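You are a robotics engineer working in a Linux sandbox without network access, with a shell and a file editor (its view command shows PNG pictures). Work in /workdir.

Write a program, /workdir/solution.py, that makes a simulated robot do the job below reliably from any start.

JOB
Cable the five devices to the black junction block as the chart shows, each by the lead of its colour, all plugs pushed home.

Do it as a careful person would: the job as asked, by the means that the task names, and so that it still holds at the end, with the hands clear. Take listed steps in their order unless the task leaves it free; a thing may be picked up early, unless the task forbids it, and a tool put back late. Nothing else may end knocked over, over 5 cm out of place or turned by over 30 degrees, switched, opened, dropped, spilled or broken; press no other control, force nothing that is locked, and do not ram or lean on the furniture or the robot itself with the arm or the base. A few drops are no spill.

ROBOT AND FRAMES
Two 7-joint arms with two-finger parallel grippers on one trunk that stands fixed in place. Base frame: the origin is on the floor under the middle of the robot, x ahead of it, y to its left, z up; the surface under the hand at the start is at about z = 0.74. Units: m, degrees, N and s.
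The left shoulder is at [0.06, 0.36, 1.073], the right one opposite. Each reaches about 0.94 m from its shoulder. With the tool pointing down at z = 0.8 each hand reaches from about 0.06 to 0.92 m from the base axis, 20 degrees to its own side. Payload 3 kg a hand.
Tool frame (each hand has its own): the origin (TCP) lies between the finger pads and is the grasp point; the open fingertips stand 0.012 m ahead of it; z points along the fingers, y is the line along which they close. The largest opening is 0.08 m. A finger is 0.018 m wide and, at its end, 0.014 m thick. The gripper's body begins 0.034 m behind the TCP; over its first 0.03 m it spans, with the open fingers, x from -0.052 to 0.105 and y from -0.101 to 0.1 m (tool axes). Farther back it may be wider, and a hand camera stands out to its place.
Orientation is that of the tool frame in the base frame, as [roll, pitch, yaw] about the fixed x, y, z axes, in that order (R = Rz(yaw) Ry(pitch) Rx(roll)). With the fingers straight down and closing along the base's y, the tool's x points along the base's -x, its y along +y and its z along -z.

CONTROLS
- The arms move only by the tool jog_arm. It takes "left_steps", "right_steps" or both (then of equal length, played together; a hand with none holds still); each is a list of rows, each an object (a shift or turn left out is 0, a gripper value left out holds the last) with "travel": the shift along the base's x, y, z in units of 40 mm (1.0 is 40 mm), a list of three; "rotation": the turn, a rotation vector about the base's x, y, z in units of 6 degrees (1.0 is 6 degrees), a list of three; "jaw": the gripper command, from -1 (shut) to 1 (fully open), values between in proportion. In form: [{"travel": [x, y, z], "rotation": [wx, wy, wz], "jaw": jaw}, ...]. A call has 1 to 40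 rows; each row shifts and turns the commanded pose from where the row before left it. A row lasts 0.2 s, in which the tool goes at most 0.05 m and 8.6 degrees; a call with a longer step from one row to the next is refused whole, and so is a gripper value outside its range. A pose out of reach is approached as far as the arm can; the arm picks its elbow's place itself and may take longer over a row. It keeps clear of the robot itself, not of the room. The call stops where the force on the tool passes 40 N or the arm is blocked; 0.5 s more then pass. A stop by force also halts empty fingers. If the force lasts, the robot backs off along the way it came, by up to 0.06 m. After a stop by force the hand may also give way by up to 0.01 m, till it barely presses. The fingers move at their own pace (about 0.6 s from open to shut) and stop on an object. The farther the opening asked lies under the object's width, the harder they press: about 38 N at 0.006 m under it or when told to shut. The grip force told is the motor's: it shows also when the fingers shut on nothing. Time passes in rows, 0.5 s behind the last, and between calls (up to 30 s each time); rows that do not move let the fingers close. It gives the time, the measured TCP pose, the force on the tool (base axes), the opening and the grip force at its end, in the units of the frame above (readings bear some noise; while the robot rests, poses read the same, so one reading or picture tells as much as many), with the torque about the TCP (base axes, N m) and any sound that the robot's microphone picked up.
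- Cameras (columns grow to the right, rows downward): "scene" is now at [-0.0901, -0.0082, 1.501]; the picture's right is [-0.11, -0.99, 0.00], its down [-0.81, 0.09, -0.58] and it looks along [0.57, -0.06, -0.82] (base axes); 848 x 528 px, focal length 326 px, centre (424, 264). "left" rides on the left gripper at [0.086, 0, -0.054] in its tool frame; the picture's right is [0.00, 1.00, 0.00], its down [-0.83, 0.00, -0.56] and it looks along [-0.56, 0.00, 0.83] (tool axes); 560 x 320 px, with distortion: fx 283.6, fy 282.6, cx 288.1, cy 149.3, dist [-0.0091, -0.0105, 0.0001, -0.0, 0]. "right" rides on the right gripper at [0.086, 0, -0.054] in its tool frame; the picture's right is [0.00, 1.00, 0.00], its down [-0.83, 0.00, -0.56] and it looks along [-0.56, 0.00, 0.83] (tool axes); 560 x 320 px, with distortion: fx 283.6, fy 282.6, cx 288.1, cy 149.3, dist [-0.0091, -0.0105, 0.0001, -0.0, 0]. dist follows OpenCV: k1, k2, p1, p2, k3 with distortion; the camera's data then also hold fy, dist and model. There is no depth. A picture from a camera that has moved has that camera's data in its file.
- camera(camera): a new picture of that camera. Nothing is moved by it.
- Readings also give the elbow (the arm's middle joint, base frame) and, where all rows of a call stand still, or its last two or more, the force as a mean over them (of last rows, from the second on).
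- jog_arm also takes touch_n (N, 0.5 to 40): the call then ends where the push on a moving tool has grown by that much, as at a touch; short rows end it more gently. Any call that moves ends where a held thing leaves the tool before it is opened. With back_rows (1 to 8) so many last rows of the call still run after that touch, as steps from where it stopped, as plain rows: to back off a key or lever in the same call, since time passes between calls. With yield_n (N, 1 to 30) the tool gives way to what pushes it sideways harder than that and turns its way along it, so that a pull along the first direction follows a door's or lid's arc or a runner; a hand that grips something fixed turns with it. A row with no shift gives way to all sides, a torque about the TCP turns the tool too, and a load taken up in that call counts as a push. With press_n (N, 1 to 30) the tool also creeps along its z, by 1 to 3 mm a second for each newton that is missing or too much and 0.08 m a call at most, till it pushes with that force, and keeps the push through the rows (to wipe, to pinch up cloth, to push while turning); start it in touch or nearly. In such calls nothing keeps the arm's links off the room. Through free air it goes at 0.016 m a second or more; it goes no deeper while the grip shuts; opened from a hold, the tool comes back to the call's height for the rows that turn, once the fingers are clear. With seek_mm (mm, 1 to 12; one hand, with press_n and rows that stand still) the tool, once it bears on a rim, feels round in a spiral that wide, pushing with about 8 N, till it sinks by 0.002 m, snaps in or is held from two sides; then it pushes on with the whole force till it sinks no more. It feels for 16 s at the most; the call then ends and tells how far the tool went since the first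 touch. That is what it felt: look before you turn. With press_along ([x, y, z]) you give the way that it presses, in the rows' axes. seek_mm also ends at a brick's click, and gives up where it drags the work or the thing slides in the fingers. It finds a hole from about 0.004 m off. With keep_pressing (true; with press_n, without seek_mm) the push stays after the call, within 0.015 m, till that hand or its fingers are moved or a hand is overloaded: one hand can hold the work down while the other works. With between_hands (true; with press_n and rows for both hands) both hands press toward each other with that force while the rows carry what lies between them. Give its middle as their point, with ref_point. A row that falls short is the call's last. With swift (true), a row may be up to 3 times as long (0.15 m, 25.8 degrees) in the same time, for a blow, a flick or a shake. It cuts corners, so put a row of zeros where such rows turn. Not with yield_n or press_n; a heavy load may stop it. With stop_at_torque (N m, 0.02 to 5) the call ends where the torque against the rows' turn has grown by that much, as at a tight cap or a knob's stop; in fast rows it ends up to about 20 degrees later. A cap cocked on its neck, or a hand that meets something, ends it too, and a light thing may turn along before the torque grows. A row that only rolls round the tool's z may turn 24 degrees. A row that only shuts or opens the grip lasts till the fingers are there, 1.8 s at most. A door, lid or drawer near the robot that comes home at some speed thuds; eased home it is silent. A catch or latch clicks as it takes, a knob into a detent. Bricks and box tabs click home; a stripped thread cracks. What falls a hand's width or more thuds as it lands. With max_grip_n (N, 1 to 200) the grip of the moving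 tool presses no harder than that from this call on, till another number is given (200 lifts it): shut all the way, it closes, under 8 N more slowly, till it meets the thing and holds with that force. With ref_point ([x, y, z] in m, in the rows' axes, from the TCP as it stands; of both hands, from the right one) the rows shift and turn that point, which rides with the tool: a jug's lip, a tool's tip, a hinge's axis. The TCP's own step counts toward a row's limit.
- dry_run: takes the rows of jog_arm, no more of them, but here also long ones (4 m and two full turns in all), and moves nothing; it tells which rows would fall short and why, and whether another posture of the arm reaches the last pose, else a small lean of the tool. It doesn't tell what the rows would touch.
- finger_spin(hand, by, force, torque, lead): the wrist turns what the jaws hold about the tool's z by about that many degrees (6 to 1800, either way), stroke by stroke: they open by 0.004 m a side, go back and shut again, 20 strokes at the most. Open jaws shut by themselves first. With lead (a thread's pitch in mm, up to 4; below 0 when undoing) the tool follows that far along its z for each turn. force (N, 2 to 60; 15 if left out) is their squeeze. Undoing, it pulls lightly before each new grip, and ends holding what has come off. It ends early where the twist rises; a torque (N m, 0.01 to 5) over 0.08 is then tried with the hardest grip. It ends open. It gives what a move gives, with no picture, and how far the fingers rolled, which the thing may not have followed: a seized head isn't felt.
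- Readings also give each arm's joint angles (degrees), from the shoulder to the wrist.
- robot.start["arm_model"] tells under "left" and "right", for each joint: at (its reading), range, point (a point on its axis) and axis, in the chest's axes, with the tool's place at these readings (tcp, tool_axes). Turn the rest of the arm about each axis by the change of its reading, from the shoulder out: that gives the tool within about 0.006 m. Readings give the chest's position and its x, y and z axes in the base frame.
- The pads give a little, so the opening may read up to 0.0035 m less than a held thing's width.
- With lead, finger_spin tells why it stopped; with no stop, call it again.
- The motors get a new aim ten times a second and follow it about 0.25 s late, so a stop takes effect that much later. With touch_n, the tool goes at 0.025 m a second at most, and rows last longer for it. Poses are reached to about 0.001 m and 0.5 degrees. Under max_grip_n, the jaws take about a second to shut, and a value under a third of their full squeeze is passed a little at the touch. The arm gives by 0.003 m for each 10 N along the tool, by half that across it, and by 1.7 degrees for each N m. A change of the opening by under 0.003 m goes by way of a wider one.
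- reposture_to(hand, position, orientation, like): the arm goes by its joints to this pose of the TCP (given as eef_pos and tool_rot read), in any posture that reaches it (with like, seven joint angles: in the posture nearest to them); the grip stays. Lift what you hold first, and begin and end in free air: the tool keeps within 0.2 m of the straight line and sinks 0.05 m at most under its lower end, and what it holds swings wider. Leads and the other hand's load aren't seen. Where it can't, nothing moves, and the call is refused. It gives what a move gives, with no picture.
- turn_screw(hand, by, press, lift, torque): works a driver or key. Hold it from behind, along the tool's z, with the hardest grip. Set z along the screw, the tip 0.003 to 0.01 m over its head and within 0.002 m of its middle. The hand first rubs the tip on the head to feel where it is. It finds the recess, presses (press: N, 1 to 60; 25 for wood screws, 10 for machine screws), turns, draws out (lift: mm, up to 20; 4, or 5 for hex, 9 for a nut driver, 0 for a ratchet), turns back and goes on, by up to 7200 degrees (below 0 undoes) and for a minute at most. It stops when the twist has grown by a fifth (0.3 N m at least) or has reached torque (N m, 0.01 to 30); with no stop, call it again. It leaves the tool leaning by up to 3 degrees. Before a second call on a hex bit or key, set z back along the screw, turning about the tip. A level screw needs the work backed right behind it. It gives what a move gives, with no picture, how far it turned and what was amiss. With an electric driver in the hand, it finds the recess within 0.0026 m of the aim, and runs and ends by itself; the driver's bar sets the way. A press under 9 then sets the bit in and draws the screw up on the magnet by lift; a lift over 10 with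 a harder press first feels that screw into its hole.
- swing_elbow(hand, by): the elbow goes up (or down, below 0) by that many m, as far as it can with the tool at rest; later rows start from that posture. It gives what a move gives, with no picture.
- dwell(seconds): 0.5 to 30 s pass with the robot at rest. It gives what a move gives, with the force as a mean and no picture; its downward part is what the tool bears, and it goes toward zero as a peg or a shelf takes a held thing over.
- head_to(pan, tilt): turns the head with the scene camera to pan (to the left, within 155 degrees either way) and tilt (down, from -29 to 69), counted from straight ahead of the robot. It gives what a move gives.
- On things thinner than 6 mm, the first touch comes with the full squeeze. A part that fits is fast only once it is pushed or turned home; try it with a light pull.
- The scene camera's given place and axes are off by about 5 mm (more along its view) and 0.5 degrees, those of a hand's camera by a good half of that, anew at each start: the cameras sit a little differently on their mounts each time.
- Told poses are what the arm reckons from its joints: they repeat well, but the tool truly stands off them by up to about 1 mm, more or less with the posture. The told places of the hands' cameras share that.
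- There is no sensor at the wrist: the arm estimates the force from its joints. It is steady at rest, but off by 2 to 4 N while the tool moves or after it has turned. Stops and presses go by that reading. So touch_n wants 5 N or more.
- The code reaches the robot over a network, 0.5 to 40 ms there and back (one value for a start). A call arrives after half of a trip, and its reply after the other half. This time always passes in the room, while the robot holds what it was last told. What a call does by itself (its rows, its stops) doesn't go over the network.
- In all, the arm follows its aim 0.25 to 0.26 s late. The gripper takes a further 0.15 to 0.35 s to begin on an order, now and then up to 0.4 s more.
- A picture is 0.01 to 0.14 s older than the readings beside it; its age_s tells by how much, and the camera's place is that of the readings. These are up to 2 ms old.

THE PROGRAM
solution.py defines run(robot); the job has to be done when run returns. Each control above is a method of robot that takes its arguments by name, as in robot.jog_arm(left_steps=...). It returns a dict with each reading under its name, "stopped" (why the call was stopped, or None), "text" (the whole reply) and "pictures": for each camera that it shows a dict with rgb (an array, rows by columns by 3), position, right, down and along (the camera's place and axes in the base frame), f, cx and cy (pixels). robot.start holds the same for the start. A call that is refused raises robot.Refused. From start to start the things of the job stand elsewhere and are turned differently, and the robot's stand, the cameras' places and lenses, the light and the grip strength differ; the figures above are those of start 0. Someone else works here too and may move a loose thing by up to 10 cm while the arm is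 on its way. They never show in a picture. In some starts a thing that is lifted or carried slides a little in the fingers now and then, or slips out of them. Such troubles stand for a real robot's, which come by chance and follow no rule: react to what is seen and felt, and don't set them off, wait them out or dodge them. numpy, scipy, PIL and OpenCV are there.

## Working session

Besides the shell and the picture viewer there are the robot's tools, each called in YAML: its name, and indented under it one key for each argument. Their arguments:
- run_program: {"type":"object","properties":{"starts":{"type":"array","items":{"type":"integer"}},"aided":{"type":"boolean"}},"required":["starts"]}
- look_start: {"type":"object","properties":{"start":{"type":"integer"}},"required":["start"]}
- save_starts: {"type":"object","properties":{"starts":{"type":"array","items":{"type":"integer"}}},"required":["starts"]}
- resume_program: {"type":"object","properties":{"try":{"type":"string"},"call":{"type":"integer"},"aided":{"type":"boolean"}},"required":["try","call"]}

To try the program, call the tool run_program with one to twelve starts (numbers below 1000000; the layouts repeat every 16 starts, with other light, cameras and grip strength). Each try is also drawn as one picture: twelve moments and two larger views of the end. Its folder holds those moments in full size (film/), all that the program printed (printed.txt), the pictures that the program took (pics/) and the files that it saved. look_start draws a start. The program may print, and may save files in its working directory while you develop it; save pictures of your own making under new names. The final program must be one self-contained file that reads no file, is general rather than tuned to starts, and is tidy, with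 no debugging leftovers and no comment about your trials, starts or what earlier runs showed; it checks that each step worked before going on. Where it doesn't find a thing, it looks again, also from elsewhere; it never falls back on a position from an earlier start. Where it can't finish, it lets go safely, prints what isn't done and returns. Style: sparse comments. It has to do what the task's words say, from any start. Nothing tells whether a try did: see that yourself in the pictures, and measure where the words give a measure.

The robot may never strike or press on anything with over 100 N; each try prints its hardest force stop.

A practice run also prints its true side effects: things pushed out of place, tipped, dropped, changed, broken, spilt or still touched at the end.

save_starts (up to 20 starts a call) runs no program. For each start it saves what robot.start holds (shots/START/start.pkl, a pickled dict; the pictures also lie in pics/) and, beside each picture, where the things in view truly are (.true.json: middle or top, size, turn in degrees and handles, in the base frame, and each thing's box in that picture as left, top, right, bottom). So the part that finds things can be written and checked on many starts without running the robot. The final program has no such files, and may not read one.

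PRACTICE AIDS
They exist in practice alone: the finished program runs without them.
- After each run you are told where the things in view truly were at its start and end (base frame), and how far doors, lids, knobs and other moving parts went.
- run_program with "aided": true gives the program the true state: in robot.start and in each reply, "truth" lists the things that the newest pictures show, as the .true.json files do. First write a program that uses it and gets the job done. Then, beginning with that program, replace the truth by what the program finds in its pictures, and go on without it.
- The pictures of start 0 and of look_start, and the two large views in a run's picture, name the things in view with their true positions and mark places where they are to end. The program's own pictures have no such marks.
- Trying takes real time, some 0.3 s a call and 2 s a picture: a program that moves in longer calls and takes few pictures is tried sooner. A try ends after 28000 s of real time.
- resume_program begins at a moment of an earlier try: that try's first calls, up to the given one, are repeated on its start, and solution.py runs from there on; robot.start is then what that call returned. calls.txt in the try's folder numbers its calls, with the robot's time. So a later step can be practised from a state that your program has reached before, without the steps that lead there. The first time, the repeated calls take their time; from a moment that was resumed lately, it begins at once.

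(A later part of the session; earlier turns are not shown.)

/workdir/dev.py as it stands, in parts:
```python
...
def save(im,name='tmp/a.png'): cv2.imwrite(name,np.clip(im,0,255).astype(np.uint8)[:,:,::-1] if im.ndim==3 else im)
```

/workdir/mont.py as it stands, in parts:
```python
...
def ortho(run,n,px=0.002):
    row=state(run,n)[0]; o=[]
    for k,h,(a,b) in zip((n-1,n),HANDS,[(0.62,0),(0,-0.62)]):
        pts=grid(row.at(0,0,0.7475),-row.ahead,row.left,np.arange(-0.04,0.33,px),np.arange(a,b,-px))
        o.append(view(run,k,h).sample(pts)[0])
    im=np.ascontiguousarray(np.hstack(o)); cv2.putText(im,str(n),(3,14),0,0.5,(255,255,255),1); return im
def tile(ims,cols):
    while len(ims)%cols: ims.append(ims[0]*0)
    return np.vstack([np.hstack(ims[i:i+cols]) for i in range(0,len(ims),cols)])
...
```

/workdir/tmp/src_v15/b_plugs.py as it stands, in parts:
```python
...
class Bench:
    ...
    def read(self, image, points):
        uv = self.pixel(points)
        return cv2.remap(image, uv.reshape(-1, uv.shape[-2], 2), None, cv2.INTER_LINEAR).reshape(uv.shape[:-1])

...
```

```bash
cd /workdir; cat src/a_geom.py src/b_plugs.py; cat build.sh devtail.py lg.sh
```

```text
import collections
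import itertools

import cv2
import numpy as np
from scipy import ndimage, optimize
from scipy.spatial.transform import Rotation

TABLE = 0.74
UP = np.array([0.0, 0.0, 1.0])
HANDS = ("left", "right")
SIDE = {"left": 1, "right": -1}
OTHER = {"left": "right", "right": "left"}


def unit(v):
    return np.asarray(v, float) / np.linalg.norm(v)


def heading(yaw):
    return np.array([np.cos(np.radians(yaw)), np.sin(np.radians(yaw)), 0.0])


def yaw_of(v):
    return float(np.degrees(np.arctan2(v[1], v[0])))


def wrap(angle):
    return (angle + 180.0) % 360.0 - 180.0


def tool_rot(yaw, lean):
    """Fingers down and leaning toward `yaw`, with the camera behind them."""
    return Rotation.from_euler("ZY", [yaw, -lean], degrees=True).as_matrix() @ np.diag([-1.0, 1.0, -1.0])


class View:
    """A picture with its camera."""

    def __init__(self, pic):
        self.rgb = np.ascontiguousarray(pic["rgb"])
        self.pos = np.array(pic["position"], float)
        self.axes = np.array([pic["right"], pic["down"], pic["along"]], float)
        self.focal = np.array([pic["f"], pic.get("fy", pic["f"])], float)
        self.centre = np.array([pic["cx"], pic["cy"]], float)
        self.k = np.array(pic.get("dist", [0.0, 0.0]), float)[:2]
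        self.hidden = np.zeros(self.rgb.shape[:2], np.uint8)

    def stretch(self, xy):
        r2 = np.minimum((xy ** 2).sum(-1, keepdims=True), 2.5)
        return 1 + self.k[0] * r2 + self.k[1] * r2 ** 2

    def project(self, points):
        c = (np.asarray(points) - self.pos) @ self.axes.T
        xy = c[..., :2] / np.maximum(c[..., 2:], 1e-4)
        return xy * self.stretch(xy) * self.focal + self.centre

    def ray(self, uv):
        seen = xy = (np.asarray(uv, float) - self.centre) / self.focal
        for _ in range(4):
            xy = seen / self.stretch(xy)
        return unit(np.append(xy, 1.0) @ self.axes)

    def sample(self, points):
        """Colours at a grid of points, and which of them the picture shows."""
        uv = self.project(points).astype(np.float32)
        rgb = cv2.remap(self.rgb, uv, None, cv2.INTER_LINEAR, borderMode=cv2.BORDER_REPLICATE)
        hidden = cv2.remap(self.hidden, uv, None, cv2.INTER_NEAREST, borderValue=1)
        return rgb.astype(np.float32), hidden == 0


def grid(origin, down, right, rows, cols):
    """Points of a plane: origin + rows[i] * down + cols[j] * right."""
    return origin + np.asarray(rows)[:, None, None] * down + np.asarray(cols)[None, :, None] * right


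def disc(size):
    return cv2.getStructuringElement(cv2.MORPH_ELLIPSE, (size, size))


def box_mean(image, r0, r1, c0, c1):
    """At each pixel, the mean over rows r0..r1 and columns c0..c1 counted from it."""
    mean = cv2.blur(image, (c1 - c0 + 1, r1 - r0 + 1), borderType=cv2.BORDER_REPLICATE)
    return ndimage.shift(mean, (-((r0 + r1 + 1) // 2), -((c0 + c1 + 1) // 2)), order=0, mode="nearest")


TINTS = {"orange": (24, 0.76), "yellow": (46, 0.78), "green": (136, 0.56), "purple": (276, 0.5)}
COLOURS = (*TINTS, "black")
RADIUS = 0.0075
BENCH_DEPTH = 0.305


def colour_shares(relative):
    """How much each pixel, given relative to a neutral ground, is of each lead's colour."""
    hue, saturation, value = cv2.split(cv2.cvtColor(relative.astype(np.float32), cv2.COLOR_RGB2HSV))
    lit = np.clip((value - 0.35) / 0.2, 0, 1)
    off = {name: np.abs(wrap(hue - tint[0])) for name, tint in TINTS.items()}
    nearest = np.minimum(np.min(list(off.values()), 0), 35)
    shares = {name: lit * (off[name] == nearest) * np.clip(2.5 * saturation / tint[1] - 1, 0, 1) for name, tint in TINTS.items()}
    shares["black"] = np.clip((0.85 - value) / 0.3, 0, 1) * (1 - lit * np.clip(saturation / 0.2 - 1, 0, 1))
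    return shares


class Plug:
    """A loose plug: the middle of its coloured body, and the way its tip points."""

    def __init__(self, colour, pos, yaw, score=1.0):
        self.colour, self.pos, self.yaw, self.score = colour, pos, yaw, score
        self.way, self.left = heading(yaw), heading(yaw + 90)


def plug_pattern():
    """Sample points (mm along and across a plug), and their weights on its own colour and on black."""
    along, across = (a.ravel() for a in np.mgrid[-26.25:42:1.5, -11.25:12:1.5])
    wide = np.abs(across)

    def part(start, end, inner, outer):
        inside = (along > start) & (along < end) & (wide >= inner) & (wide < outer)
        return inside / inside.sum()

    own = (part(-13, 13, 0, 7.5) - 0.5 * part(-13, 13, 7.5, 12) - 0.5 * part(13, 22, 0, 4.5)
           + 0.4 * part(-27, -13, 0, 3) - 0.35 * part(-27, -13, 4.5, 9))
    black = 0.6 * part(24, 34, 0, 4.5) - 0.25 * part(26, 34, 6, 10.5) - 0.2 * part(35, 42, 0, 4.5)
    used = (own != 0) | (black != 0)
    return along[used], across[used], own[used] / 2, black[used] / 2


class Bench:
    """The bench seen from above in one picture, a pixel to the millimetre."""

    def __init__(self, view, row, depths, sides):
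        self.view, self.row = view, row
        self.origin = row.at(depths[0], sides[0], TABLE + RADIUS)
        self.points = grid(self.origin, -row.ahead, row.left, *(np.arange(0, b - a, 0.001) for a, b in (depths, sides)))
        self.rgb, seen = view.sample(self.points)
        depth = row.depth(self.points)
        self.seen = seen & (depth > 0.003) & (depth < BENCH_DEPTH)
        usual = np.median(self.rgb[self.seen], 0) if self.seen.any() else np.full(3, 128)
        ground = cv2.medianBlur(np.where(self.seen[..., None], self.rgb, usual).astype(np.uint8), 51)
        self.shares = {name: (share * self.seen).astype(np.float32) for name, share in colour_shares(self.rgb / (ground + 1.0)).items()}

    def pixel(self, points):
        offset = (points - self.origin) * 1000
        return np.stack([offset @ self.row.left, -offset @ self.row.ahead], -1).astype(np.float32)

    def read(self, image, points):
        uv = self.pixel(points)
        return cv2.remap(image, uv.reshape(-1, uv.shape[-2], 2), None, cv2.INTER_LINEAR).reshape(uv.shape[:-1])

    def fit(self, colour, pos):
        along, across, own, black = plug_pattern()
        yaw = 0.0
        for turns, shifts in ((np.arange(0, 360, 10), np.arange(-6, 7, 3)), (np.arange(-9, 10, 3), np.arange(-3, 4, 1)),
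                              (np.arange(-2, 3, 1), np.arange(-1, 1.1, 0.5))):
            yaws = yaw + turns
            shapes = np.array([np.outer(along, heading(y)) + np.outer(across, heading(y + 90)) for y in yaws]) / 1000
            places = pos + np.array([(x, y, 0) for x in shifts for y in shifts]) / 1000
            points = places[:, None, None] + shapes
            score = self.read(self.shares[colour], points) @ own + self.read(self.shares["black"], points) @ black
            i, j = np.unravel_index(score.argmax(), score.shape)
            pos, yaw = places[i], yaws[j]
        # The visible skin lies above the axis, and so seems shifted away from the camera.
        sight = pos - self.view.pos
        along = sight @ heading(yaw)
        return Plug(colour, pos - heading(yaw) * 0.7 * RADIUS * along / np.sqrt(sight @ sight - along ** 2), wrap(yaw), score.max())

    def plugs(self, colours=COLOURS):
        found = []
        for colour in colours:
            solid = cv2.filter2D(self.shares[colour], -1, disc(13) / disc(13).sum())
            solid = cv2.GaussianBlur(solid, (0, 0), 3)
            peaks = np.argwhere((solid == cv2.dilate(solid, disc(15))) & (solid > 0.5))
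            found += [self.fit(colour, self.points[i, j]) for i, j in sorted(peaks, key=lambda p: -solid[tuple(p)])[:5]]
        return distinct(found)

    def cable(self, colour):
        """Points along a lead's cable, as plugs that point along it."""
        mask = (self.shares[colour] > 0.6).astype(np.uint8)
        thick = cv2.distanceTransform(mask, cv2.DIST_L2, 3)
        down, right = np.gradient(cv2.GaussianBlur(mask.astype(np.float32), (0, 0), 1.5))
        normal = np.arctan2(*(cv2.GaussianBlur(part, (0, 0), 5) for part in (2 * down * right, right ** 2 - down ** 2))) / 2
        kept = []
        for i, j in np.argwhere((thick > 1.5) & (thick < 4.5) & (thick == cv2.dilate(thick, disc(7)))):
            sight = self.points[i, j] - self.view.pos
            pos = self.view.pos + sight * (TABLE + 0.0025 - self.view.pos[2]) / sight[2]
            if all(np.linalg.norm(pos - k.pos) > 0.015 for k in kept):
                kept.append(Plug(colour, pos, wrap(self.row.yaw + np.degrees(normal[i, j]))))
        return kept


def distinct(plugs):
    kept = []
    for plug in sorted(plugs, key=lambda p: -p.score):
        if plug.score > 0.45 and all(np.linalg.norm(plug.pos - k.pos) > (0.03 if k.colour == plug.colour else 0.012) for k in kept):
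            kept.append(plug)
    return kept
#!/bin/bash
cd /workdir
cat src/*.py > solution.py
if [ "$1" != final ]; then cat devtail.py >> solution.py; fi
python -m py_compile solution.py && wc -l solution.py


import pickle as _pk, time as _time
np.set_printoptions(precision=3, suppress=True, linewidth=200)
_LOG = []
def _log(*a):
    with open('log.txt', 'a') as f: print(*a, file=f)
def _d(j, p): return 'd%.3f u%.3f' % (j.row.depth(p), j.row.side(p))
_N = [0]
def _wrap(cls, name, after):
    f = getattr(cls, name)
    def g(self, *a, **k):
        r = f(self, *a, **k); after(self, r, *a, **k); return r
    setattr(cls, name, g)
def _look(self, v, cam):
    _N[0] += 1; _pk.dump(vars(v), open('v%03d.pkl' % _N[0], 'wb'))
_wrap(Arms, 'look', _look)
def _move(self, ok, paths, *a, **k):
    if not ok and not (k.get('touch_n') == 20 or (len(paths) == 2 and not self.now['stopped'])):
        _log('    move', list(paths), k, 'ok' if ok else 'SHORT', self.now.get('heard'), str(self.now['stopped'])[:110], [(self.pose(h)[0], self.joints(h).round()) for h in paths] if not k else '')
_wrap(Arms, 'move', _move)
_wrap(Arms, 'reposture', lambda s, r, h, *a: _log('    reposture', h, r, s.joints(h).round(), s.now['time_s']))
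_wrap(Arms, 'can_follow', lambda s, r, paths: r or _log('    cannot follow', list(paths)[0], list(paths.values())[0][1][0], round(yaw_of(-list(paths.values())[0][1][1][:, 0]))))
def _sv(j, r, v):
    _log('T%.0f survey v%d' % (j.arms.now['time_s'], _N[0]), ' '.join('%s(%.0f,%.0f,%.0f|%.2f)' % (p.colour[:2], 1000 * j.row.depth(p.pos), 1000 * j.row.side(p.pos), p.yaw, p.score) for p in j.loose))
    _pk.dump((vars(j.row), j.mount, [vars(s) for s in j.sockets]), open('state%03d.pkl' % _N[0], 'wb'))
_wrap(Job, 'survey', _sv)
_wrap(Job, 'choose', lambda j, r: _log('  choose', r and (r[0], r[1].colour, _d(j, r[1].pos), 'to %.3f' % r[2].side, r[3] and (r[3].kind, round(r[3].yaw), r[3].lean, round(float(r[3].cost), 2)))))
_wrap(Job, 'close_look', lambda j, r, h, p, *a: _log('  close v%d' % _N[0], r and ('off', ((r[0].pos - p.pos) * 1000).round(1), round(float(r[0].score), 2), r[1].kind, r[1].lean, 'z%.4f' % r[1].pos[2], round(float(r[1].cost), 2))))
_wrap(Job, 'take', lambda j, r, h, g: _log('  take', r, 'w', g.width, 'z%.4f' % j.arms.pose(h)[0][2]))
_wrap(Job, 'put_down', lambda j, r, h, g, path: _log('  put', r, _d(j, j.arms.pose(h)[0]), 'z%.4f' % j.arms.pose(h)[0][2]))
_wrap(Job, 'push_home', lambda j, r, h, seat: _log('  push', r, ((j.arms.pose(h)[0] - seat[0]) * 1000).round(1), 'w', j.arms.width(h), j.arms.now.get('heard'), str(j.arms.now['stopped'])[:70], j.arms.joints(h).round()))
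_wrap(Job, 'learn_layout', lambda j, r: _log('layout', r, j.row and j.row.centre, {h: (m * 1000).round(1) for h, m in j.mount.items()}, j.arms.now['time_s']))
_wrap(Job, 'tug', lambda j, r, s: _log('  tugged', s.colour, '%.3f' % s.side))
_wrap(Job, 'retest', lambda j, r, s: _log('  retested', s.colour, '%.3f' % s.side, s.home, s.doubtful))
_wrap(Job, 'check_row', lambda j, r: _log('  check_row v%d' % _N[0], [s.colour for s in j.sockets if s.doubtful]))
_wrap(Job, 'work', lambda j, r: print('time', j.arms.now['time_s'], 'home', sum(s.home for s in j.sockets), 'cpu', round(_time.process_time())))
_wrap(Arms, 'call', lambda s, r, name, **k: r.get('heard') not in (None, 'snap', []) and _log('    HEARD', r.get('heard'), name))

_PH = Job.push_home
def _push(self, hand, seat):
    steps = []; note = self.arms.note
    def spy(reply, goals=None):
        r = note(reply, goals)
        steps.append('      ~ %s F%s w%.4f %s %s' % (((self.arms.pose(hand)[0] - seat[0]) * 1000).round(1), np.round(reply[hand + '_wrist_force']), self.arms.width(hand), reply.get('heard'), str(reply['stopped'])[28:150]))
        return r
    self.arms.note = spy
    start = ((self.arms.pose(hand)[0] - seat[0]) * 1000).round(1)
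    r = _PH(self, hand, seat)
    del self.arms.note
    if len(steps) > 1 and not getattr(self, '_re', 0): _log('      from', start, '\n' + '\n'.join(steps))
    return r
Job.push_home = _push
_RT = Job.retest
def _rt(self, s):
    self._re = 1; _RT(self, s); self._re = 0
Job.retest = _rt
_wrap(Arms, 'call', lambda s, r, name, **k: 'passed its limit' in str(r.get('stopped')) and _log('    FORCE', name, {a: b for a, b in k.items() if 'steps' not in a}, r['stopped'][:60], r['time_s']))
#!/bin/bash
# lg.sh RUN : one line per action
python - "$@" <<'P'
import sys,re
for run in sys.argv[1:]:
    print('==',run); out=[]; cf=0
    for l in open(f'/workdir/runs/{run}/log.txt'):
        l=re.sub(r'\s+',' ',l.replace("'",'').replace('array','')).strip()
        m=re.match(r'T(\d+) survey v(\d+)',l)
        if m: out.append(f'\nv{m[2]}'); continue
        if l.startswith('cannot follow'): cf+=1; continue
        if l.startswith('choose'):
            m=re.match(r'choose \((\w+), (\w+), d(\S+) u(\S+), to (\S+), (.*)\)',l)
            out.append((f'[cf{cf}]' if cf else '')+(f'{m[1][0]} {m[2][:2]}({float(m[3])*1000:.0f},{float(m[4])*1000:.0f})>{float(m[5])*1000:.0f} {m[6].replace(", ",",")}' if m else 'NONE')); cf=0; continue
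        if l.startswith('close'):
            if 'None' in l: out.append('CLOSE-NONE')
            else:
                m=re.search(r'\]\), ([\d.]+), (\w+), (\S+),',l); out.append(f'{m[2][0]}{m[1][1:]}')
            continue
        if l.startswith('take True') or l.startswith('reposture') and 'True' in l or l.startswith('layout True'): continue
        if l.startswith('push True'): out.append('OK'); continue
        if l.startswith('put True'): out.append('put'); continue
        if re.match(r'move \[\w+\] \{step: 0.00[38], touch_n',l) or l.startswith('move [left, right] {} SHORT None None'): continue
        if l.startswith('~'): out.append('\n     '+l[:120]); continue
        out.append('|'+l[:125])
    print(' '.join(out))
P
```

```bash
cd /workdir; cat src/b_chart.py src/b_mount.py src/b_row.py; cat mont.py close.py; ls runs
```

```text
def find_bars(rgb):
    """The chart's five lines, as a mapping from (along a line, line number) to pixels."""
    paper = cv2.blur(cv2.morphologyEx(rgb, cv2.MORPH_CLOSE, np.ones((13, 13))), (7, 7))
    ink = 1 - (rgb / (paper + 1.0)).min(2)
    strokes = cv2.morphologyEx((ink > 0.42).astype(np.uint8), cv2.MORPH_OPEN, np.ones((1, 9)))
    count, labels, stats, _ = cv2.connectedComponentsWithStats(strokes)
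    bars = []
    for i in np.flatnonzero(stats[1:, cv2.CC_STAT_WIDTH] > 45) + 1:
        y, x = np.nonzero(labels == i)
        line = np.polyfit(x, y, 1)
        if np.std(y - np.polyval(line, x)) < 2.6 and len(x) > 2.2 * np.ptp(x):
            bars.append([(end, np.polyval(line, end)) for end in (x.min(), x.max())])
    bars.sort(key=lambda bar: bar[0][1] + bar[1][1])
    ladder = np.array([(end, k) for k in range(5) for end in (0, 1)], float)
    best, mapping = 3.0, None
    for five in itertools.combinations(bars[:16], 5):
        ends = np.reshape(five, (10, 2))
        length = np.linalg.norm(ends[1] - ends[0])
        if np.ptp(ends[::2, 0]) < 0.5 * length and 0.6 < np.linalg.norm(ends[8] - ends[0]) / length < 1.4:
            fit = cv2.findHomography(ladder, ends)[0]
            miss = np.abs(cv2.perspectiveTransform(ladder[None], fit)[0] - ends).mean() if fit is not None else np.inf
            if miss < best:
                best, mapping = miss, fit
    return mapping


def writing(label):
    """A label's letters, cut out and freed of shadows."""
    flat = label / cv2.morphologyEx(label, cv2.MORPH_CLOSE, np.ones((9, 9)))
    stats = cv2.connectedComponentsWithStats((flat < 0.65).astype(np.uint8))[2][1:]
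    letters = stats[(stats[:, 3] > 9) & (stats[:, 3] < 25) & (stats[:, 2] > 5)]
    if not len(letters):
        return flat
    top, bottom = int(np.median(letters[:, 1])), int(np.median(letters[:, 1] + letters[:, 3]))
    return flat[top:bottom, letters[:, 0].min():(letters[:, 0] + letters[:, 2]).max()]


def likeness(word, field):
    scores = [0.0]
    for height, stretch in itertools.product(range(12, 25), (0.88, 0.92, 0.96, 1.0, 1.04)):
        sized = cv2.resize(word, (int(stretch * height * word.shape[1] / word.shape[0]), height), interpolation=cv2.INTER_AREA)
        sized = cv2.GaussianBlur(np.pad(sized, 2, constant_values=1), (0, 0), 1.2)
        if sized.shape[1] <= field.shape[1]:
            scores.append(cv2.matchTemplate(field, sized, cv2.TM_CCOEFF_NORMED).max())
    return max(scores)


def read_chart(rgb, sockets):
    """For each colour the two sockets that the chart joins with it, or None if it isn't legible."""
    mapping = find_bars(rgb)
    if mapping is None:
        return None

    def field(k, start, end, half):
        spots = grid(np.zeros(2), np.array([0, 1]), np.array([1, 0]), k + np.arange(-half, half, 0.025), np.arange(start, end, 0.0058))
        uv = cv2.perspectiveTransform(spots, mapping).astype(np.float32)
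        return cv2.remap(rgb, uv, None, cv2.INTER_CUBIC).astype(np.float32)

    def assign(scores, least):
        picks = optimize.linear_sum_assignment(scores, maximize=True)
        return picks[1] if len(picks[1]) == 5 and np.min(np.array(scores)[picks]) > least else None

    tones = [np.median(field(k, 0.1, 0.9, 0.04), (0, 1)) / np.percentile(field(k, 0.1, 0.9, 0.5), 75, (0, 1)) for k in range(5)]
    shares = colour_shares(1.5 * np.array([tones]))
    colours = assign([[shares[name][0, k] for name in COLOURS] for k in range(5)], 0.25)
    ends = []
    for on_block, start, end in ((False, -0.64, 0.03), (True, 0.98, 1.32)):
        some = [s for s in sockets if s.on_block == on_block]
        fields = [field(k - 0.18, start, end, 0.45).mean(2) for k in range(5)]
        picks = assign([[likeness(writing(s.label), f) for s in some] for f in fields], 0.7)
        if picks is None or colours is None:
            return None
        ends.append([some[i] for i in picks])
    return {COLOURS[c]: pair for c, *pair in zip(colours, *ends)}


PAD_OUTLINE = np.array([(396, 296), (512, 296), (590, 440), (578, 440), (518, 546), (428, 542), (406, 480), (416, 458),
                        (388, 434), (380, 380), (384, 344), (402, 336)]) / 1000
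FINGER_OUTLINE = np.array([(355, 275), (585, 275), (690, 410), (1150, 700), (355, 700)]) / 1000
PAD_DEPTH = 0.083


def mount_error(views):
    """Where a hand's camera truly sits (in its own axes), from where it sees the open fingers' pads."""
    px, corner = 0.002, np.array([0.24, 0.16])
    shape = np.zeros((260, 240), np.uint8)
    cv2.fillPoly(shape, [np.round((PAD_OUTLINE - corner) / px).astype(np.int32)], 1)
    edges = lambda image: cv2.GaussianBlur(image, (0, 0), 1.5) - cv2.GaussianBlur(image, (0, 0), 4)
    outline = -edges(shape.astype(np.float32))[55:-55, 55:-55]
    seen = []
    for side in (1, -1):
        planes = [grid(v.pos + v.axes[2], v.axes[1], side * v.axes[0], corner[1] + px * np.arange(260), corner[0] + px * np.arange(240)) for v in views]
        light = np.mean([np.log(v.sample(plane)[0].mean(2) + 15) for v, plane in zip(views, planes)], 0)
        match = cv2.matchTemplate(edges(light), outline, cv2.TM_CCORR)
        seen.append((np.array(np.unravel_index(match.argmax(), match.shape))[::-1] - 55) * px)
    middle = np.array([0.51, 0.43])
    wide, down = middle + np.mean(seen, 0)
    depth = PAD_DEPTH * middle[0] / wide
    return np.array([(seen[1][0] - seen[0][0]) / 2 * depth, middle[1] * PAD_DEPTH - down * depth, PAD_DEPTH - depth])


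def correct(view, error):
    """Puts a hand's camera at its true place and marks the open fingers as hidden."""
    fingers = [view.pos + PAD_DEPTH * np.insert(FINGER_OUTLINE * [side, 1], 2, 1, 1) @ view.axes for side in (1, -1)]
    view.pos = view.pos + error @ view.axes
    for finger in fingers:
        cv2.fillPoly(view.hidden, [view.project(finger).astype(np.int32)], 1)
    return view


PITCH = 0.046


class Row:
    """The upright plane of the devices' faces; `ahead` points into it."""

    def __init__(self, centre, yaw):
        self.centre = np.array([centre[0], centre[1], 0.0])
        self.yaw = yaw
        self.ahead, self.left = heading(yaw), heading(yaw + 90)

    def at(self, depth, side, z):
        return self.centre - depth * self.ahead + side * self.left + z * UP

    def depth(self, points):
        return (self.centre - points) @ self.ahead

    def side(self, points):
        return (points - self.centre) @ self.left


def find_block(view):
    """The row, roughly, from the five white labels of the junction block."""
    best, row = 0.6, None
    rows, cols = np.arange(0.35, 0.9, PITCH / 16), np.arange(-0.5, 0.5, PITCH / 16)
    for yaw in np.arange(-15, 15.1, 1.5):
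        points = grid((TABLE + 0.066) * UP, heading(yaw), heading(yaw + 90), rows, cols)
        light = np.log(view.sample(points)[0].mean(2) + 20)
        label, gap = box_mean(light, -2, 2, -3, 3), box_mean(light, -2, 2, -2, 2)
        label = label - np.maximum(np.roll(gap, -8, 1), np.roll(gap, 8, 1))
        five = [np.roll(label, 16 * k, 1) for k in range(-2, 3)]
        score = np.mean(five, 0) + np.min(five, 0)
        if score.max() > best:
            best, row = score.max(), Row(points[np.unravel_index(score.argmax(), score.shape)], yaw)
    return row


def find_rings(view, row):
    """Points of the row's plane that the picture is round about."""
    px = 0.0005
    points = grid(row.at(0, row.side(view.pos), TABLE), UP, row.left, np.arange(0.008, 0.076, px), np.arange(-0.19, 0.19, px))
    rgb, seen = view.sample(points)
    tone = np.sqrt(rgb)
    radius = np.hypot(*np.mgrid[-24:25, -24:25])
    bands = [np.maximum(1 - np.abs(radius - r) / 2, 0) for r in range(8, 24, 2)]
    whole = sum(bands)
    mean = cv2.filter2D(tone, -1, whole / whole.sum())
    spread = (cv2.filter2D(tone ** 2, -1, whole / whole.sum()) - mean ** 2).sum(2)
    rings = sum(float(band.sum() / whole.sum()) * (cv2.filter2D(tone, -1, band / band.sum()) - mean) ** 2 for band in bands)
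    inside = cv2.erode(seen.astype(np.uint8), disc(41), borderValue=0)
    score = rings.sum(2) / (spread + 0.15) * inside
    peaks = np.argwhere((score == cv2.dilate(score, np.ones((61, 61)))) & (score > 0.45))
    return [points[i, j] for i, j in peaks]


def meeting_point(rays):
    across = [np.eye(3) - np.outer(way, way) for _, way in rays]
    point = np.linalg.solve(sum(across), sum(a @ start for a, (start, _) in zip(across, rays)))
    return point, max(np.linalg.norm(a @ (point - start)) for a, (start, _) in zip(across, rays))


def fit_row(views, row):
    """The row's plane as each hand measures it, from rings that it saw twice."""
    points = {}
    for hand, own in views.items():
        rings = [(view, point) for view in own for point in find_rings(view, row)]
        meetings = [meeting_point([(a.pos, unit(p - a.pos)), (b.pos, unit(q - b.pos))])
                    for (a, p), (b, q) in itertools.combinations(rings, 2) if a is not b and np.linalg.norm(p - q) < 0.03]
        points[hand] = np.array([p for p, miss in meetings if miss < 0.002 and abs(row.depth(p)) < 0.035])
        if len(points[hand]) < 3:
            return None
    pairs = [p - q for p, q in itertools.permutations(np.vstack(list(points.values())), 2) if row.side(p) - row.side(q) > 0.15]
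    turned = Row(row.centre, np.median([yaw_of(pair) - 90 for pair in pairs]) if pairs else row.yaw)
    return {hand: Row(turned.at(np.median(turned.depth(own)), 0, 0), turned.yaw) for hand, own in points.items()}


class Socket:
    """A socket, where each hand sees it, and the picture of its label."""

    def __init__(self, sightings, row):
        slant = lambda view, point: abs(row.side(point) - row.side(view.pos)) + 0.05
        mean = lambda some: np.average([p for _, _, p in some], 0, [slant(v, p) ** -2 for _, v, p in some])
        self.pos = mean(sightings)
        self.place = {hand: mean([s for s in sightings if s[0] == hand] or sightings) for hand in HANDS}
        self.side = row.side(self.pos)
        self.on_block = abs(self.side) < 2.6 * PITCH
        _, view, point = min(sightings, key=lambda s: slant(*s[1:]))
        half = 0.0105 if self.on_block else 0.0325
        patch = grid(point + 0.0245 * UP, -UP, -row.left, np.linspace(-0.0075, 0.0075, 31), np.arange(-half, half, 0.0005))
        self.label = view.sample(patch)[0].mean(2)
        self.face = grid(point, UP, row.left, *[np.arange(-0.011, 0.011, 0.0005)] * 2)
        self.empty, self.seen_from = view.sample(self.face)[0].mean(2), view.pos
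        self.colour = None
        self.home = self.doubtful = False

    def looks_empty(self, views):
        view = min(views, key=lambda v: np.linalg.norm(v.pos - self.seen_from))
        now = view.sample(self.face)[0].mean(2)
        return cv2.matchTemplate(now, self.empty[3:-3, 3:-3], cv2.TM_CCOEFF_NORMED).max() > 0.85


def find_sockets(views, rows):
    sightings = [(hand, view, point) for hand, own in views.items() for view in own for point in find_rings(view, rows[hand])]
    height = np.median([point[2] for _, _, point in sightings])
    row = rows["left"]
    sightings = sorted((s for s in sightings if abs(s[2][2] - height) < 0.004), key=lambda s: -row.side(s[2]))
    groups = []
    for sighting in sightings:
        if not groups or np.linalg.norm(groups[-1][-1][2] - sighting[2]) > 0.012:
            groups.append([])
        groups[-1].append(sighting)
    return [Socket(group, row) for group in groups]
exec(open('dev.py').read())
def obj(cls,d):
    o=cls.__new__(cls); o.__dict__.update(d); return o
def state(run,n):
    ns=sorted(int(f[-7:-4]) for f in glob.glob(f'runs/{run}/state*.pkl'))
    n=max([k for k in ns if k<=n] or ns[:1])
    r,m,s=pickle.load(open(f'runs/{run}/state{n:03d}.pkl','rb'))
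    return obj(Row,r),m,[obj(Socket,k) for k in s]
def view(run,n,h=None):
    v=obj(View,pickle.load(open(f'runs/{run}/v{n:03d}.pkl','rb')))
    return correct(v,state(run,n)[1][h]) if h else v
def ortho(run,n,px=0.002):
    row=state(run,n)[0]; o=[]
    for k,h,(a,b) in zip((n-1,n),HANDS,[(0.62,0),(0,-0.62)]):
        pts=grid(row.at(0,0,0.7475),-row.ahead,row.left,np.arange(-0.04,0.33,px),np.arange(a,b,-px))
        o.append(view(run,k,h).sample(pts)[0])
    im=np.ascontiguousarray(np.hstack(o)); cv2.putText(im,str(n),(3,14),0,0.5,(255,255,255),1); return im
def tile(ims,cols):
    while len(ims)%cols: ims.append(ims[0]*0)
    return np.vstack([np.hstack(ims[i:i+cols]) for i in range(0,len(ims),cols)])
if __name__=='__main__':
    run=sys.argv[1]
    ns=[int(a) for a in sys.argv[2:]] or sorted(int(f[-7:-4]) for f in glob.glob(f'runs/{run}/state*.pkl'))
    save(tile([ortho(run,n,0.0024 if len(ns)>6 else 0.0016) for n in ns],3 if len(ns)>6 else 2))
exec(open('mont.py').read().split("if __name__")[0])
import re
def closeups(run):
    out=[];ch=None
    for l in open(f'runs/{run}/log.txt'):
        m=re.match(r"  choose \('(\w+)', '(\w+)', 'd(\S+) u(\S+)'",l)
        if m: ch=m.groups()
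        m=re.match(r"  close v(\d+)",l)
        if m: out.append((int(m[1]),ch[0],ch[1],float(ch[2]),float(ch[3])))
    return out
def show(run,n,h,col,d,u,k=1.5):
    row=state(run,n)[0]
    b=Bench(view(run,n,h),row,(d-0.07,d+0.07),(u-0.08,u+0.08)); ps=b.plugs()
    im=b.rgb.copy()
    me=[p for p in ps if p.colour==col]
    if me:
        me=min(me,key=lambda p:np.linalg.norm(p.pos-row.at(d,u,0.7475)))
        a=Surroundings(b,me,[p for p in ps if p is not me and p.score>0.55])
        edge=cv2.morphologyEx((a.height>0).astype(np.uint8),cv2.MORPH_GRADIENT,np.ones((2,2)))>0
        im[edge]=(0,255,255)
        cv2.line(im,*[tuple(int(x) for x in b.pixel(me.pos+t*me.way)) for t in (0,0.034)],(255,0,0),1)
    im=cv2.resize(np.ascontiguousarray(im[:140,:160][:,::-1]),None,fx=k,fy=k)
    cv2.putText(im,f'{run[-2:]} {n} {col[:2]}',(3,12),0,0.45,(255,255,255),1); return im
if __name__=='__main__':
    ims=[]
    for a in sys.argv[1:]:
        run,*ns=a.split(':')
        ims+=[show(run,*c) for c in closeups(run) if not ns or str(c[0]) in ns]
    save(tile(ims,6))
002_start1
003_start0
004_start0
005_start0
006_start0
007_start0
008_start0
009_start1
009_start10
009_start12
009_start13
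009_start14
009_start2
009_start3
009_start4
009_start5
009_start6
009_start8
009_start9
010_start1
010_start10
010_start13
010_start5
011_start1
011_start5
012_start10
012_start13
012_start2
012_start9
013_start1
013_start10
013_start13
013_start2
013_start5
013_start9
014_start10
015_start0
015_start3
015_start4
015_start6
015_start7
015_start8
016_start1
016_start10
016_start11
016_start4
016_start6
016_start8
```

```bash
cd /workdir; ./lg.sh $(cd runs; ls -d 015_*) | cut -c1-220 | head -150; diff tmp/src_v15/d_job.py src/d_job.py
```

```text
== 015_start0

v9 r or(120,-292)>45 (final,-89,20,0.0) f.86 OK 
v12 l ye(57,276)>-1 (ends,-3,12,1.63) e.86 put 
v15 l ye(135,356)>-1 (final,89,20,0.0) f.79 OK 
v18 r gr(234,-454)>-47 (final,-88,20,0.0) f.86 OK 
v21 l pu(209,177)>91 (ends,-11,12,2.53) e.8 put |move [left] {} SHORT None None [(([0.384, 0.321, 0.907]), ([ -63., 13., 73., 140., 164., -33., -166.]))] 
v24 l pu(161,172)>91 (final,78,20,0.0) f.78 OK 
v27 r pu(174,-355)>-192 (final,-83,20,0.0) f.85 OK 
v30 [cf1]l or(166,365)>300 (final,84,20,0.0) f.8 OK 
v33 [cf1]l bl(221,194)>-93 (final,83,20,0.26) f.66 OK 
v36 [cf1]r ye(67,-341)>-302 (final,-32,20,0.6) f.85 OK 
v39 [cf1]r bl(209,-402)>-413 (final,-67,20,0.0) f.74 OK 
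v42 [cf4]r gr(251,204)>189 (final,72,20,0.0) f.7 OK 
v45 |check_row v51 []
== 015_start3

v9 l pu(41,116)>91 (ends,-10,20,1.73) e.81 |move [left] {step: 0.03} SHORT None None put 
v12 r ye(30,-349)>-301 (ends,9,26,2.29) e.77 |take False w 0.0216 z0.7639 
v15 r ye(26,-364)>-301 (ends,7,26,3.58) e.72 put |move [left, right] {} SHORT None stopped in row 3 (right hand): the arm was blocked (arm near the robots body); the commanded 
v18 l ye(110,34)>-1 (final,103,20,0.3) f.83 OK 
v21 l pu(88,93)>91 (ends,8,12,1.89) e.87 put 
v24 l pu(132,99)>91 (final,94,20,0.0) f.83 OK 
v27 r or(120,-274)>45 (final,-55,20,0.6) f.84 OK 
v30 l or(34,295)>300 (final,13,20,0.08) f.61 OK 
v33 r gr(198,-441)>-47 (final,-85,20,0.0) f.82 |move [right] {} SHORT None None [(([ 0.356, -0.34 , 0.844]), ([ 4., -9., -2., 172., -33., 19., 119.]))] |move [right] {} SHORT None None [(([ 0.356, -0.339, 0.829]), ([-34.
v36 l bl(233,289)>-93 (final,94,20,0.0) f.72 OK 
v39 r gr(200,-442)>-47 (final,-85,20,0.8) f.84 OK 
v42 [cf2]l gr(246,200)>190 (side,-138,4,1.6) s.85 put 
v45 l gr(181,203)>190 (final,40,20,0.0) f.75 OK 
v48 r pu(140,-383)>-192 (side,-98,4,2.58) s.64 put 
v51 r ye(99,-348)>-301 (final,-57,20,0.0) f.76 |push False [-2.1 -0.8 -0.4] w 0.014 None stopped in row 5 (right hand): it sank and bears again, or is held fro [ 41. 28. -29 |from [-19.8 1.2 0.7] 
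     ~ [-8.2 -0.1 -0.2] F[-3. -0. 1.] w0.0140 None ): the force on the tool changed by as much as was asked; the commanded po 
     ~ [-13.9 0.9 0.6] F[ 0. -0. -0.] w0.0140 None 
     ~ [-2.2 -0.1 1.6] F[-4. -0. -0.] w0.0140 None ): it sank and bears again, or is held from two sides; the commanded pose  
     ~ [-14.7 0.3 0.4] F[-0. 0. 0.] w0.0140 None 
     ~ [-2.1 -0.8 -0.4] F[ 1. 1. -1.] w0.0140 None ): it sank and bears again, or is held from two sides; the commanded pose  put 
v54 r pu(133,-303)>-192 (final,-56,20,0.0) f.84 OK 
v57 r ye(143,-406)>-301 (final,-59,20,0.32) f.84 OK 
v60 r bl(166,-345)>-412 (final,-50,20,0.0) f.76 OK 
v63 |check_row v69 []
== 015_start4

v9 r or(48,-177)>43 (ends,4,12,1.63) e.82 put 
v12 l ye(116,260)>-3 (final,87,20,0.0) f.84 OK 
v15 r ye(51,-342)>-302 (ends,-15,12,1.67) e.82 put 
v18 l pu(61,270)>89 (ends,-14,12,1.67) e.87 put 
v21 l pu(130,286)>89 (final,87,20,0.0) f.85 OK 
v24 r ye(15,-375)>-302 (ends,0,30,3.04) e.76 |move [right] {step: 0.03} SHORT None stopped in row 3 (right hand): the held thing left the tool; the commanded pose is now t |put False d0.132 u-0.412 z0.7727 
v27 r ye(23,-383)>-302 (ends,4,26,3.57) e.74 |take False w None z0.7733 
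v30 N ye(23,-383)>-302 None put |tugged yellow -0.302 
v32 r ye(39,-301)>-302 (final,-13,20,0.3) f.77 OK 
v35 l bl(178,211)>-94 (final,86,20,0.0) f.78 OK 
v38 r or(174,-178)>43 (side,-89,4,1.3) s.82 put 
v41 r or(131,-171)>43 (final,-88,20,0.0) f.83 OK 
v44 l or(72,399)>298 (final,37,20,0.6) f.82 OK 
v47 r pu(191,-266)>-192 (final,-102,20,0.0) f.82 OK 
v50 r bl(243,-233)>-413 (final,-94,20,0.0) f.8 OK 
v53 r gr(271,-336)>-48 (final,-82,20,0.0) f.82 OK 
v56 l gr(273,232)>187 (final,63,20,0.0) f.82 OK |from [-19.2 0.8 0.1] 
     ~ [-9.8 0. -0.4] F[-4. 1. 2.] w0.0137 None : the force on the tool changed by as much as was asked; the commanded pose n 
     ~ [-14.2 0.1 0.8] F[1. 0. 0.] w0.0137 None 
     ~ [-0.1 -0.3 -1.7] F[-3. -2. -1.] w0.0137 snap : it sank and bears again, or is held from two sides; the commanded pose  
v59 |check_row v65 []
== 015_start6

v9 r or(27,-269)>44 (ends,-2,26,1.77) e.78 |move [right] {step: 0.03} SHORT None None put 
v12 l or(53,249)>297 (ends,4,12,1.63) e.87 put 
v15 l pu(20,108)>89 (ends,0,26,2.76) e.78 put 
v18 r gr(125,-364)>-48 (final,-78,20,0.0) f.86 OK 
v21 r pu(54,-376)>-191 (ends,5,12,1.64) e.87 put 
v24 l pu(154,143)>89 (final,102,20,0.0) f.84 OK 
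v27 r pu(115,-383)>-191 (final,-98,20,0.0) f.84 OK 
v30 r or(94,-242)>44 (final,-54,20,0.3) f.85 OK 
v33 l ye(91,196)>-2 (ends,1,12,1.62) e.87 put 
v36 l ye(132,196)>-2 (final,93,20,0.0) f.84 OK 
v39 r ye(89,-371)>-302 (final,-57,20,0.38) f.86 OK 
v42 l or(152,281)>297 (final,64,20,0.0) f.85 OK 
v45 l bl(233,335)>-94 (final,83,20,0.0) f.75 OK |from [-18.5 0.1 0.2] 
     ~ [-10.3 0.5 -0.3] F[-1. 0. 0.] w0.0137 None : the force on the tool changed by as much as was asked; the commanded pose 
     ~ [-14.3 -0.2 0.9] F[ 0. -0. 0.] w0.0137 None 
     ~ [ 1. -0.3 -3.4] F[-1. 0. 1.] w0.0137 snap : it sank and bears again, or is held from two sides; the commanded pose is  
v48 r bl(220,-272)>-411 (final,-37,20,0.0) f.67 OK 
v51 NONE 
v53 NONE put |tugged green 0.187 
v55 NONE |take False w 0.0 z0.7571 |tugged green 0.187 
v57 NONE put |tugged green 0.187 
v59 r gr(184,-255)>187 (final,-59,20,0.3) f.81 OK 
v62 |check_row v68 []
== 015_start7

v9 l ye(43,119)>1 (ends,-2,20,1.71) e.87 put 
v12 r or(115,-198)>47 (final,-92,20,0.0) f.84 OK 
v15 l bl(188,362)>-91 (final,86,20,0.0) f.72 OK 
v18 l pu(191,129)>93 (final,96,20,0.3) f.82 OK 
v21 r pu(149,-371)>-190 (final,-87,20,0.0) f.86 OK 
v24 l ye(184,172)>1 (final,105,20,0.3) f.85 OK 
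v27 r ye(43,-376)>-300 (ends,-1,20,1.7) e.88 put 
v30 l or(69,414)>301 (side,65,4,1.28) s.85 put 
v33 l or(134,431)>301 (final,84,20,0.0) f.86 OK 
v36 r ye(129,-382)>-300 (final,-104,20,0.0) f.84 OK 
v39 r bl(215,-340)>-410 (final,-57,20,0.0) f.75 OK 
v42 [cf2]l gr(271,-328)>-45 (final,-82,20,0.0) f.86 OK 
v45 l gr(234,223)>191 (final,48,20,0.0) f.8 |move [left] {} SHORT None None [(([0.319, 0.221, 0.835]), ([ 22., -7., 3., 173., -48., 16., 119.]))] |move [left] {} SHORT None None [(([0.32 , 0.221, 0.832]), ([ 7., -7., 19.
v48 l gr(233,222)>191 (final,47,20,0.8) f.78 |move [left] {} SHORT None None [(([0.319, 0.221, 0.836]), ([ 26., -7., -2., 173., -48., 16., 119.]))] |move [left] {} SHORT None None [(([0.32 , 0.221, 0.832]), ([ 12., -6., 
v51 l gr(233,222)>191 (side,47,4,1.0) s.79 put 
v54 l gr(183,285)>191 (side,48,4,1.24) s.78 put 
v57 l gr(183,286)>191 (side,48,4,1.48) s.78 put 
v60 l gr(183,284)>191 (final,48,20,1.6) f.79 OK 
v63 |check_row v69 []
== 015_start8

v9 r ye(25,-211)>-307 (ends,0,26,1.76) e.77 |move [right] {step: 0.03} SHORT None None put 
v12 r bl(37,-291)>-417 (ends,2,20,1.71) e.5 |take False w 0.0 z0.7622 
v15 l ye(38,280)>-8 (ends,-4,20,1.71) e.75 |move [left] {step: 0.03} SHORT None None put 
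v18 r bl(28,-287)>-417 (ends,9,26,2.59) e.58 |take False w 0.0 z0.7620 
v21 N bl(19,-272)>-417 None put |tugged black -0.417 
v23 l bl(178,250)>-100 (final,60,20,0.0) CLOSE-NONE 
v26 l bl(178,250)>-100 (final,60,20,0.4) f.55 OK 
v29 r bl(48,-166)>-417 (final,0,20,0.6) f.68 OK 
v32 l ye(94,221)>-8 (ends,-8,12,1.92) e.82 put 
v35 l ye(157,226)>-8 (final,89,20,0.0) f.8 OK 
v38 r or(185,-281)>37 (final,-95,20,0.3) f.81 OK 
v41 r ye(119,-309)>-307 (final,-97,20,0.3) f.86 OK 
v44 l or(145,244)>291 (final,69,20,0.0) f.78 OK 
v47 r gr(242,-406)>-54 (final,-86,20,1.32) f.86 OK 
v50 l gr(290,165)>181 (final,50,20,0.0) f.67 OK 
v53 l pu(241,153)>83 (final,95,20,0.0) f.82 OK 
v56 r pu(204,-360)>-197 (final,-92,20,0.0) f.86 OK 
v59 |check_row v65 []
105c105
<         self.benches = {hand: Bench(self.look(hand), self.row, (0, 0.31), sides) for hand, sides in zip(HANDS, ((-0.07, 0.62), (-0.68, 0.07)))}
---
>         self.benches = {hand: Bench(self.look(hand), self.row, (0, 0.31), sides) for hand, sides in zip(HANDS, ((-0.09, 0.63), (-0.68, 0.09)))}
121a122,126
>     def lies_across(self, plug, socket):
>         """True for the device end of a lead that still lies in front of the block, where later cables would hook round it."""
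>         outward = np.sign(socket.side) * self.row.side(plug.pos)
>         return not socket.on_block and not self.mate(socket).home and outward < 0.54 - 0.13 * self.setbacks[socket, "drag"]
> 
123,126c128,133
<         """Plugs close to the devices first, then block ends and near leads; no loop over a plug that still lies loose."""
<         if self.row.depth(plug.pos) < 0.055:
<             return 4 * self.row.depth(plug.pos) - 0.6
<         mate = self.mate(socket)
---
>         """Leads are drawn aside first, then come near plugs and block ends; no loop goes over a plug that still lies loose."""
>         depth, mate = self.row.depth(plug.pos), self.mate(socket)
>         if self.lies_across(plug, socket):
>             return -3 - 6 * depth
>         if depth < 0.055:
>             return 4 * depth - 0.6
128c135
<         cost = 0.2 + max(abs(low), abs(high)) if mate.home else 6 * self.row.depth(plug.pos) + (0.5 if socket.on_block else 3.0)
---
>         cost = 0.2 + max(abs(low), abs(high)) if mate.home else 6 * depth + (0.5 if socket.on_block else 3.0)
134a142
>         """The best grasp of each sort, cheapest first."""
136,137c144,145
<         options = [g for g in (*side_grasps(plug, around), *end_grasps(plug, around)) if self.clear(*g.pose(), g.opening)]
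<         for grasp in options:
---
>         best = {}
>         for grasp in sorted((*side_grasps(plug, around), *end_grasps(plug, around)), key=lambda g: g.cost):
139c147,149
<         return sorted(options, key=lambda g: g.cost)
---
>             if not (grasp.final and self.lies_across(plug, socket)) and self.clear(*grasp.pose(), grasp.opening):
>                 best.setdefault((grasp.kind, round(grasp.lean / 22), round(wrap(grasp.yaw - plug.yaw) / 100)), grasp)
>         return sorted(best.values(), key=lambda g: g.cost)
181a192,199
>     def berth(self, plug, socket):
>         """The outermost free place at that end of the bench where the plug's device stands."""
>         way = np.sign(socket.side)
>         count = sum(not s.on_block and s.side * way > 0 for s in self.sockets)
>         spots = [self.row.at(0.125 + 0.05 * k, min(0.6 * way, 0.575), TABLE + RADIUS) for k in reversed(range(count))]
>         room = lambda spot: min([0.04] + [np.linalg.norm(p.pos - spot) for p in self.loose if p.colour != plug.colour])
>         return Plug(plug.colour, max(spots, key=room), self.row.yaw + 90 * way)
> 
191c209,211
<         return self.carry_path(hand, plug, grasp, socket) if grasp.final else self.shift_path(plug, grasp, self.free_spot(plug, socket))
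---
>         if grasp.final:
>             return self.carry_path(hand, plug, grasp, socket)
>         return self.shift_path(plug, grasp, (self.berth if self.lies_across(plug, socket) else self.free_spot)(plug, socket))
201,204c221,222
<             order, best = self.order_cost(plug, socket), {}
<             for grasp in self.options(plug, socket, self.benches[self.near_hand(plug.pos)], self.loose):
<                 best.setdefault((grasp.kind, grasp.lean < 0, round(wrap(grasp.yaw - plug.yaw) / 100)), grasp)
<             for grasp, hand in itertools.product((g for g in best.values() if g.cost < 4), HANDS):
---
>             order = self.order_cost(plug, socket)
>             for grasp, hand in itertools.product(self.options(plug, socket, self.benches[self.near_hand(plug.pos)], self.loose), HANDS):
206c224
<                 if across < 0.45:
---
>                 if across < 0.45 and grasp.cost < 4:
225,228c243,246
<         options = self.options(same[0], socket, bench, [p for p in seen if p.score > 0.6])
<         for grasp in [g for g in options if abs(wrap(g.yaw - planned.yaw)) < 45 and g.lean * planned.lean > 0][:4]:
<             if grasp.kind == planned.kind or self.reaches(hand, [grasp.pose()] + self.onward_path(hand, same[0], grasp, socket)):
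<                 return same[0], grasp
---
>         for grasp in self.options(same[0], socket, bench, [p for p in seen if p.score > 0.6]):
>             if abs(wrap(grasp.yaw - planned.yaw)) < 45 and grasp.cost < planned.cost + 2.5:
>                 if self.reaches(hand, [grasp.pose(0.06), grasp.pose()] + self.onward_path(hand, same[0], grasp, socket)):
>                     return same[0], grasp
249c267
<             if grasp.kind != "ends" or grasp.width < 0.05:
---
>             if grasp.kind != "ends":
251c269
<             move({hand: [grasp.pose(0.0015)]})
---
>             self.lower(hand, grasp.pose(0.0015 if grasp.width > 0.04 else -0.0025))
315a334,337
>         elif self.put_down(hand, grasp, path):
>             self.setbacks[socket, "drag"] += self.lies_across(plug, socket)
>             self.forgive(socket)
>             self.setbacks[socket, grasp.kind] += 0.3
317c339,344
<             self.setbacks[socket, grasp.kind] += 0.3 if self.put_down(hand, grasp, path) else 0.7
---
>             self.setbacks[socket, grasp.kind] += 0.7
> 
>     def forgive(self, socket):
>         """Grasps that failed deserve another try once the plug lies elsewhere."""
>         for kind in Grasp.WIDTHS:
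>             self.setbacks[socket, kind] *= 0.6
347,348c374
<                     for kind in Grasp.WIDTHS:
<                         self.setbacks[socket, kind] /= 2
---
>                     self.forgive(socket)
375c401
<         for _ in range(60):
---
>         for _ in range(70):
```

```bash
cd /workdir; cat dev.py; cat > tmp/first.py <<'E'
exec(open('mont.py').read().split("if __name__")[0])
runs={0:'015_start0',1:'016_start1',2:'013_start2',3:'015_start3',4:'016_start4',5:'013_start5',6:'016_start6',7:'015_start7',8:'016_start8',9:'013_start9',10:'016_start10',11:'016_start11',12:'009_start12',13:'013_start13',14:'009_start14'}
ims=[]
for k,r in runs.items():
    try:
        n=sorted(int(f[-7:-4]) for f in glob.glob(f'runs/{r}/state*.pkl'))[0]
        im=ortho(r,n,0.0021); cv2.putText(im,'L%d'%k,(40,14),0,0.6,(255,0,0),2); ims.append(im)
    except Exception as e: print(k,e)
save(tile(ims,3))
E
python tmp/first.py
```

```text
import sys,time,pickle,glob,os,json
for f in sorted(glob.glob('src/[ab]_*.py')): exec(open(f).read())
from tools import L
np.set_printoptions(precision=1,suppress=True,linewidth=200)
S=[1,2,3,4,5,6,8,9,10,12,13,14]
def setup(s):
    f=f'tmp/setup{s}.pkl'
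    row=find_block(View(L(f'009_start{s}','scene')[0]))
    views={h:[View(L(f'009_start{s}',f'row{i}_{h}')[0]) for i in range(4)] for h in HANDS}
    mount={h:mount_error(views[h]) for h in HANDS}
    for h in HANDS:
        for v in views[h]: v.pos=v.pos+mount[h]@v.axes
    rows=fit_row(views,row)
    socks=find_sockets(views,rows)
    return mount,rows,socks
def cached(s):
    f=f'tmp/setup{s}.pkl'
    if not os.path.exists(f): pickle.dump(setup(s),open(f,'wb'))
    return pickle.load(open(f,'rb'))
def V(s,n,h):
    return correct(View(L(f'009_start{s}',n)[0]),cached(s)[0][h])
def truth(s):
    d=json.load(open(f'shots/{s}/pics/000_scene.true.json'))
    return d['things'] if 'things' in d else d
def save(im,name='tmp/a.png'): cv2.imwrite(name,np.clip(im,0,255).astype(np.uint8)[:,:,::-1] if im.ndim==3 else im)
12 list index out of range
14 list index out of range
```

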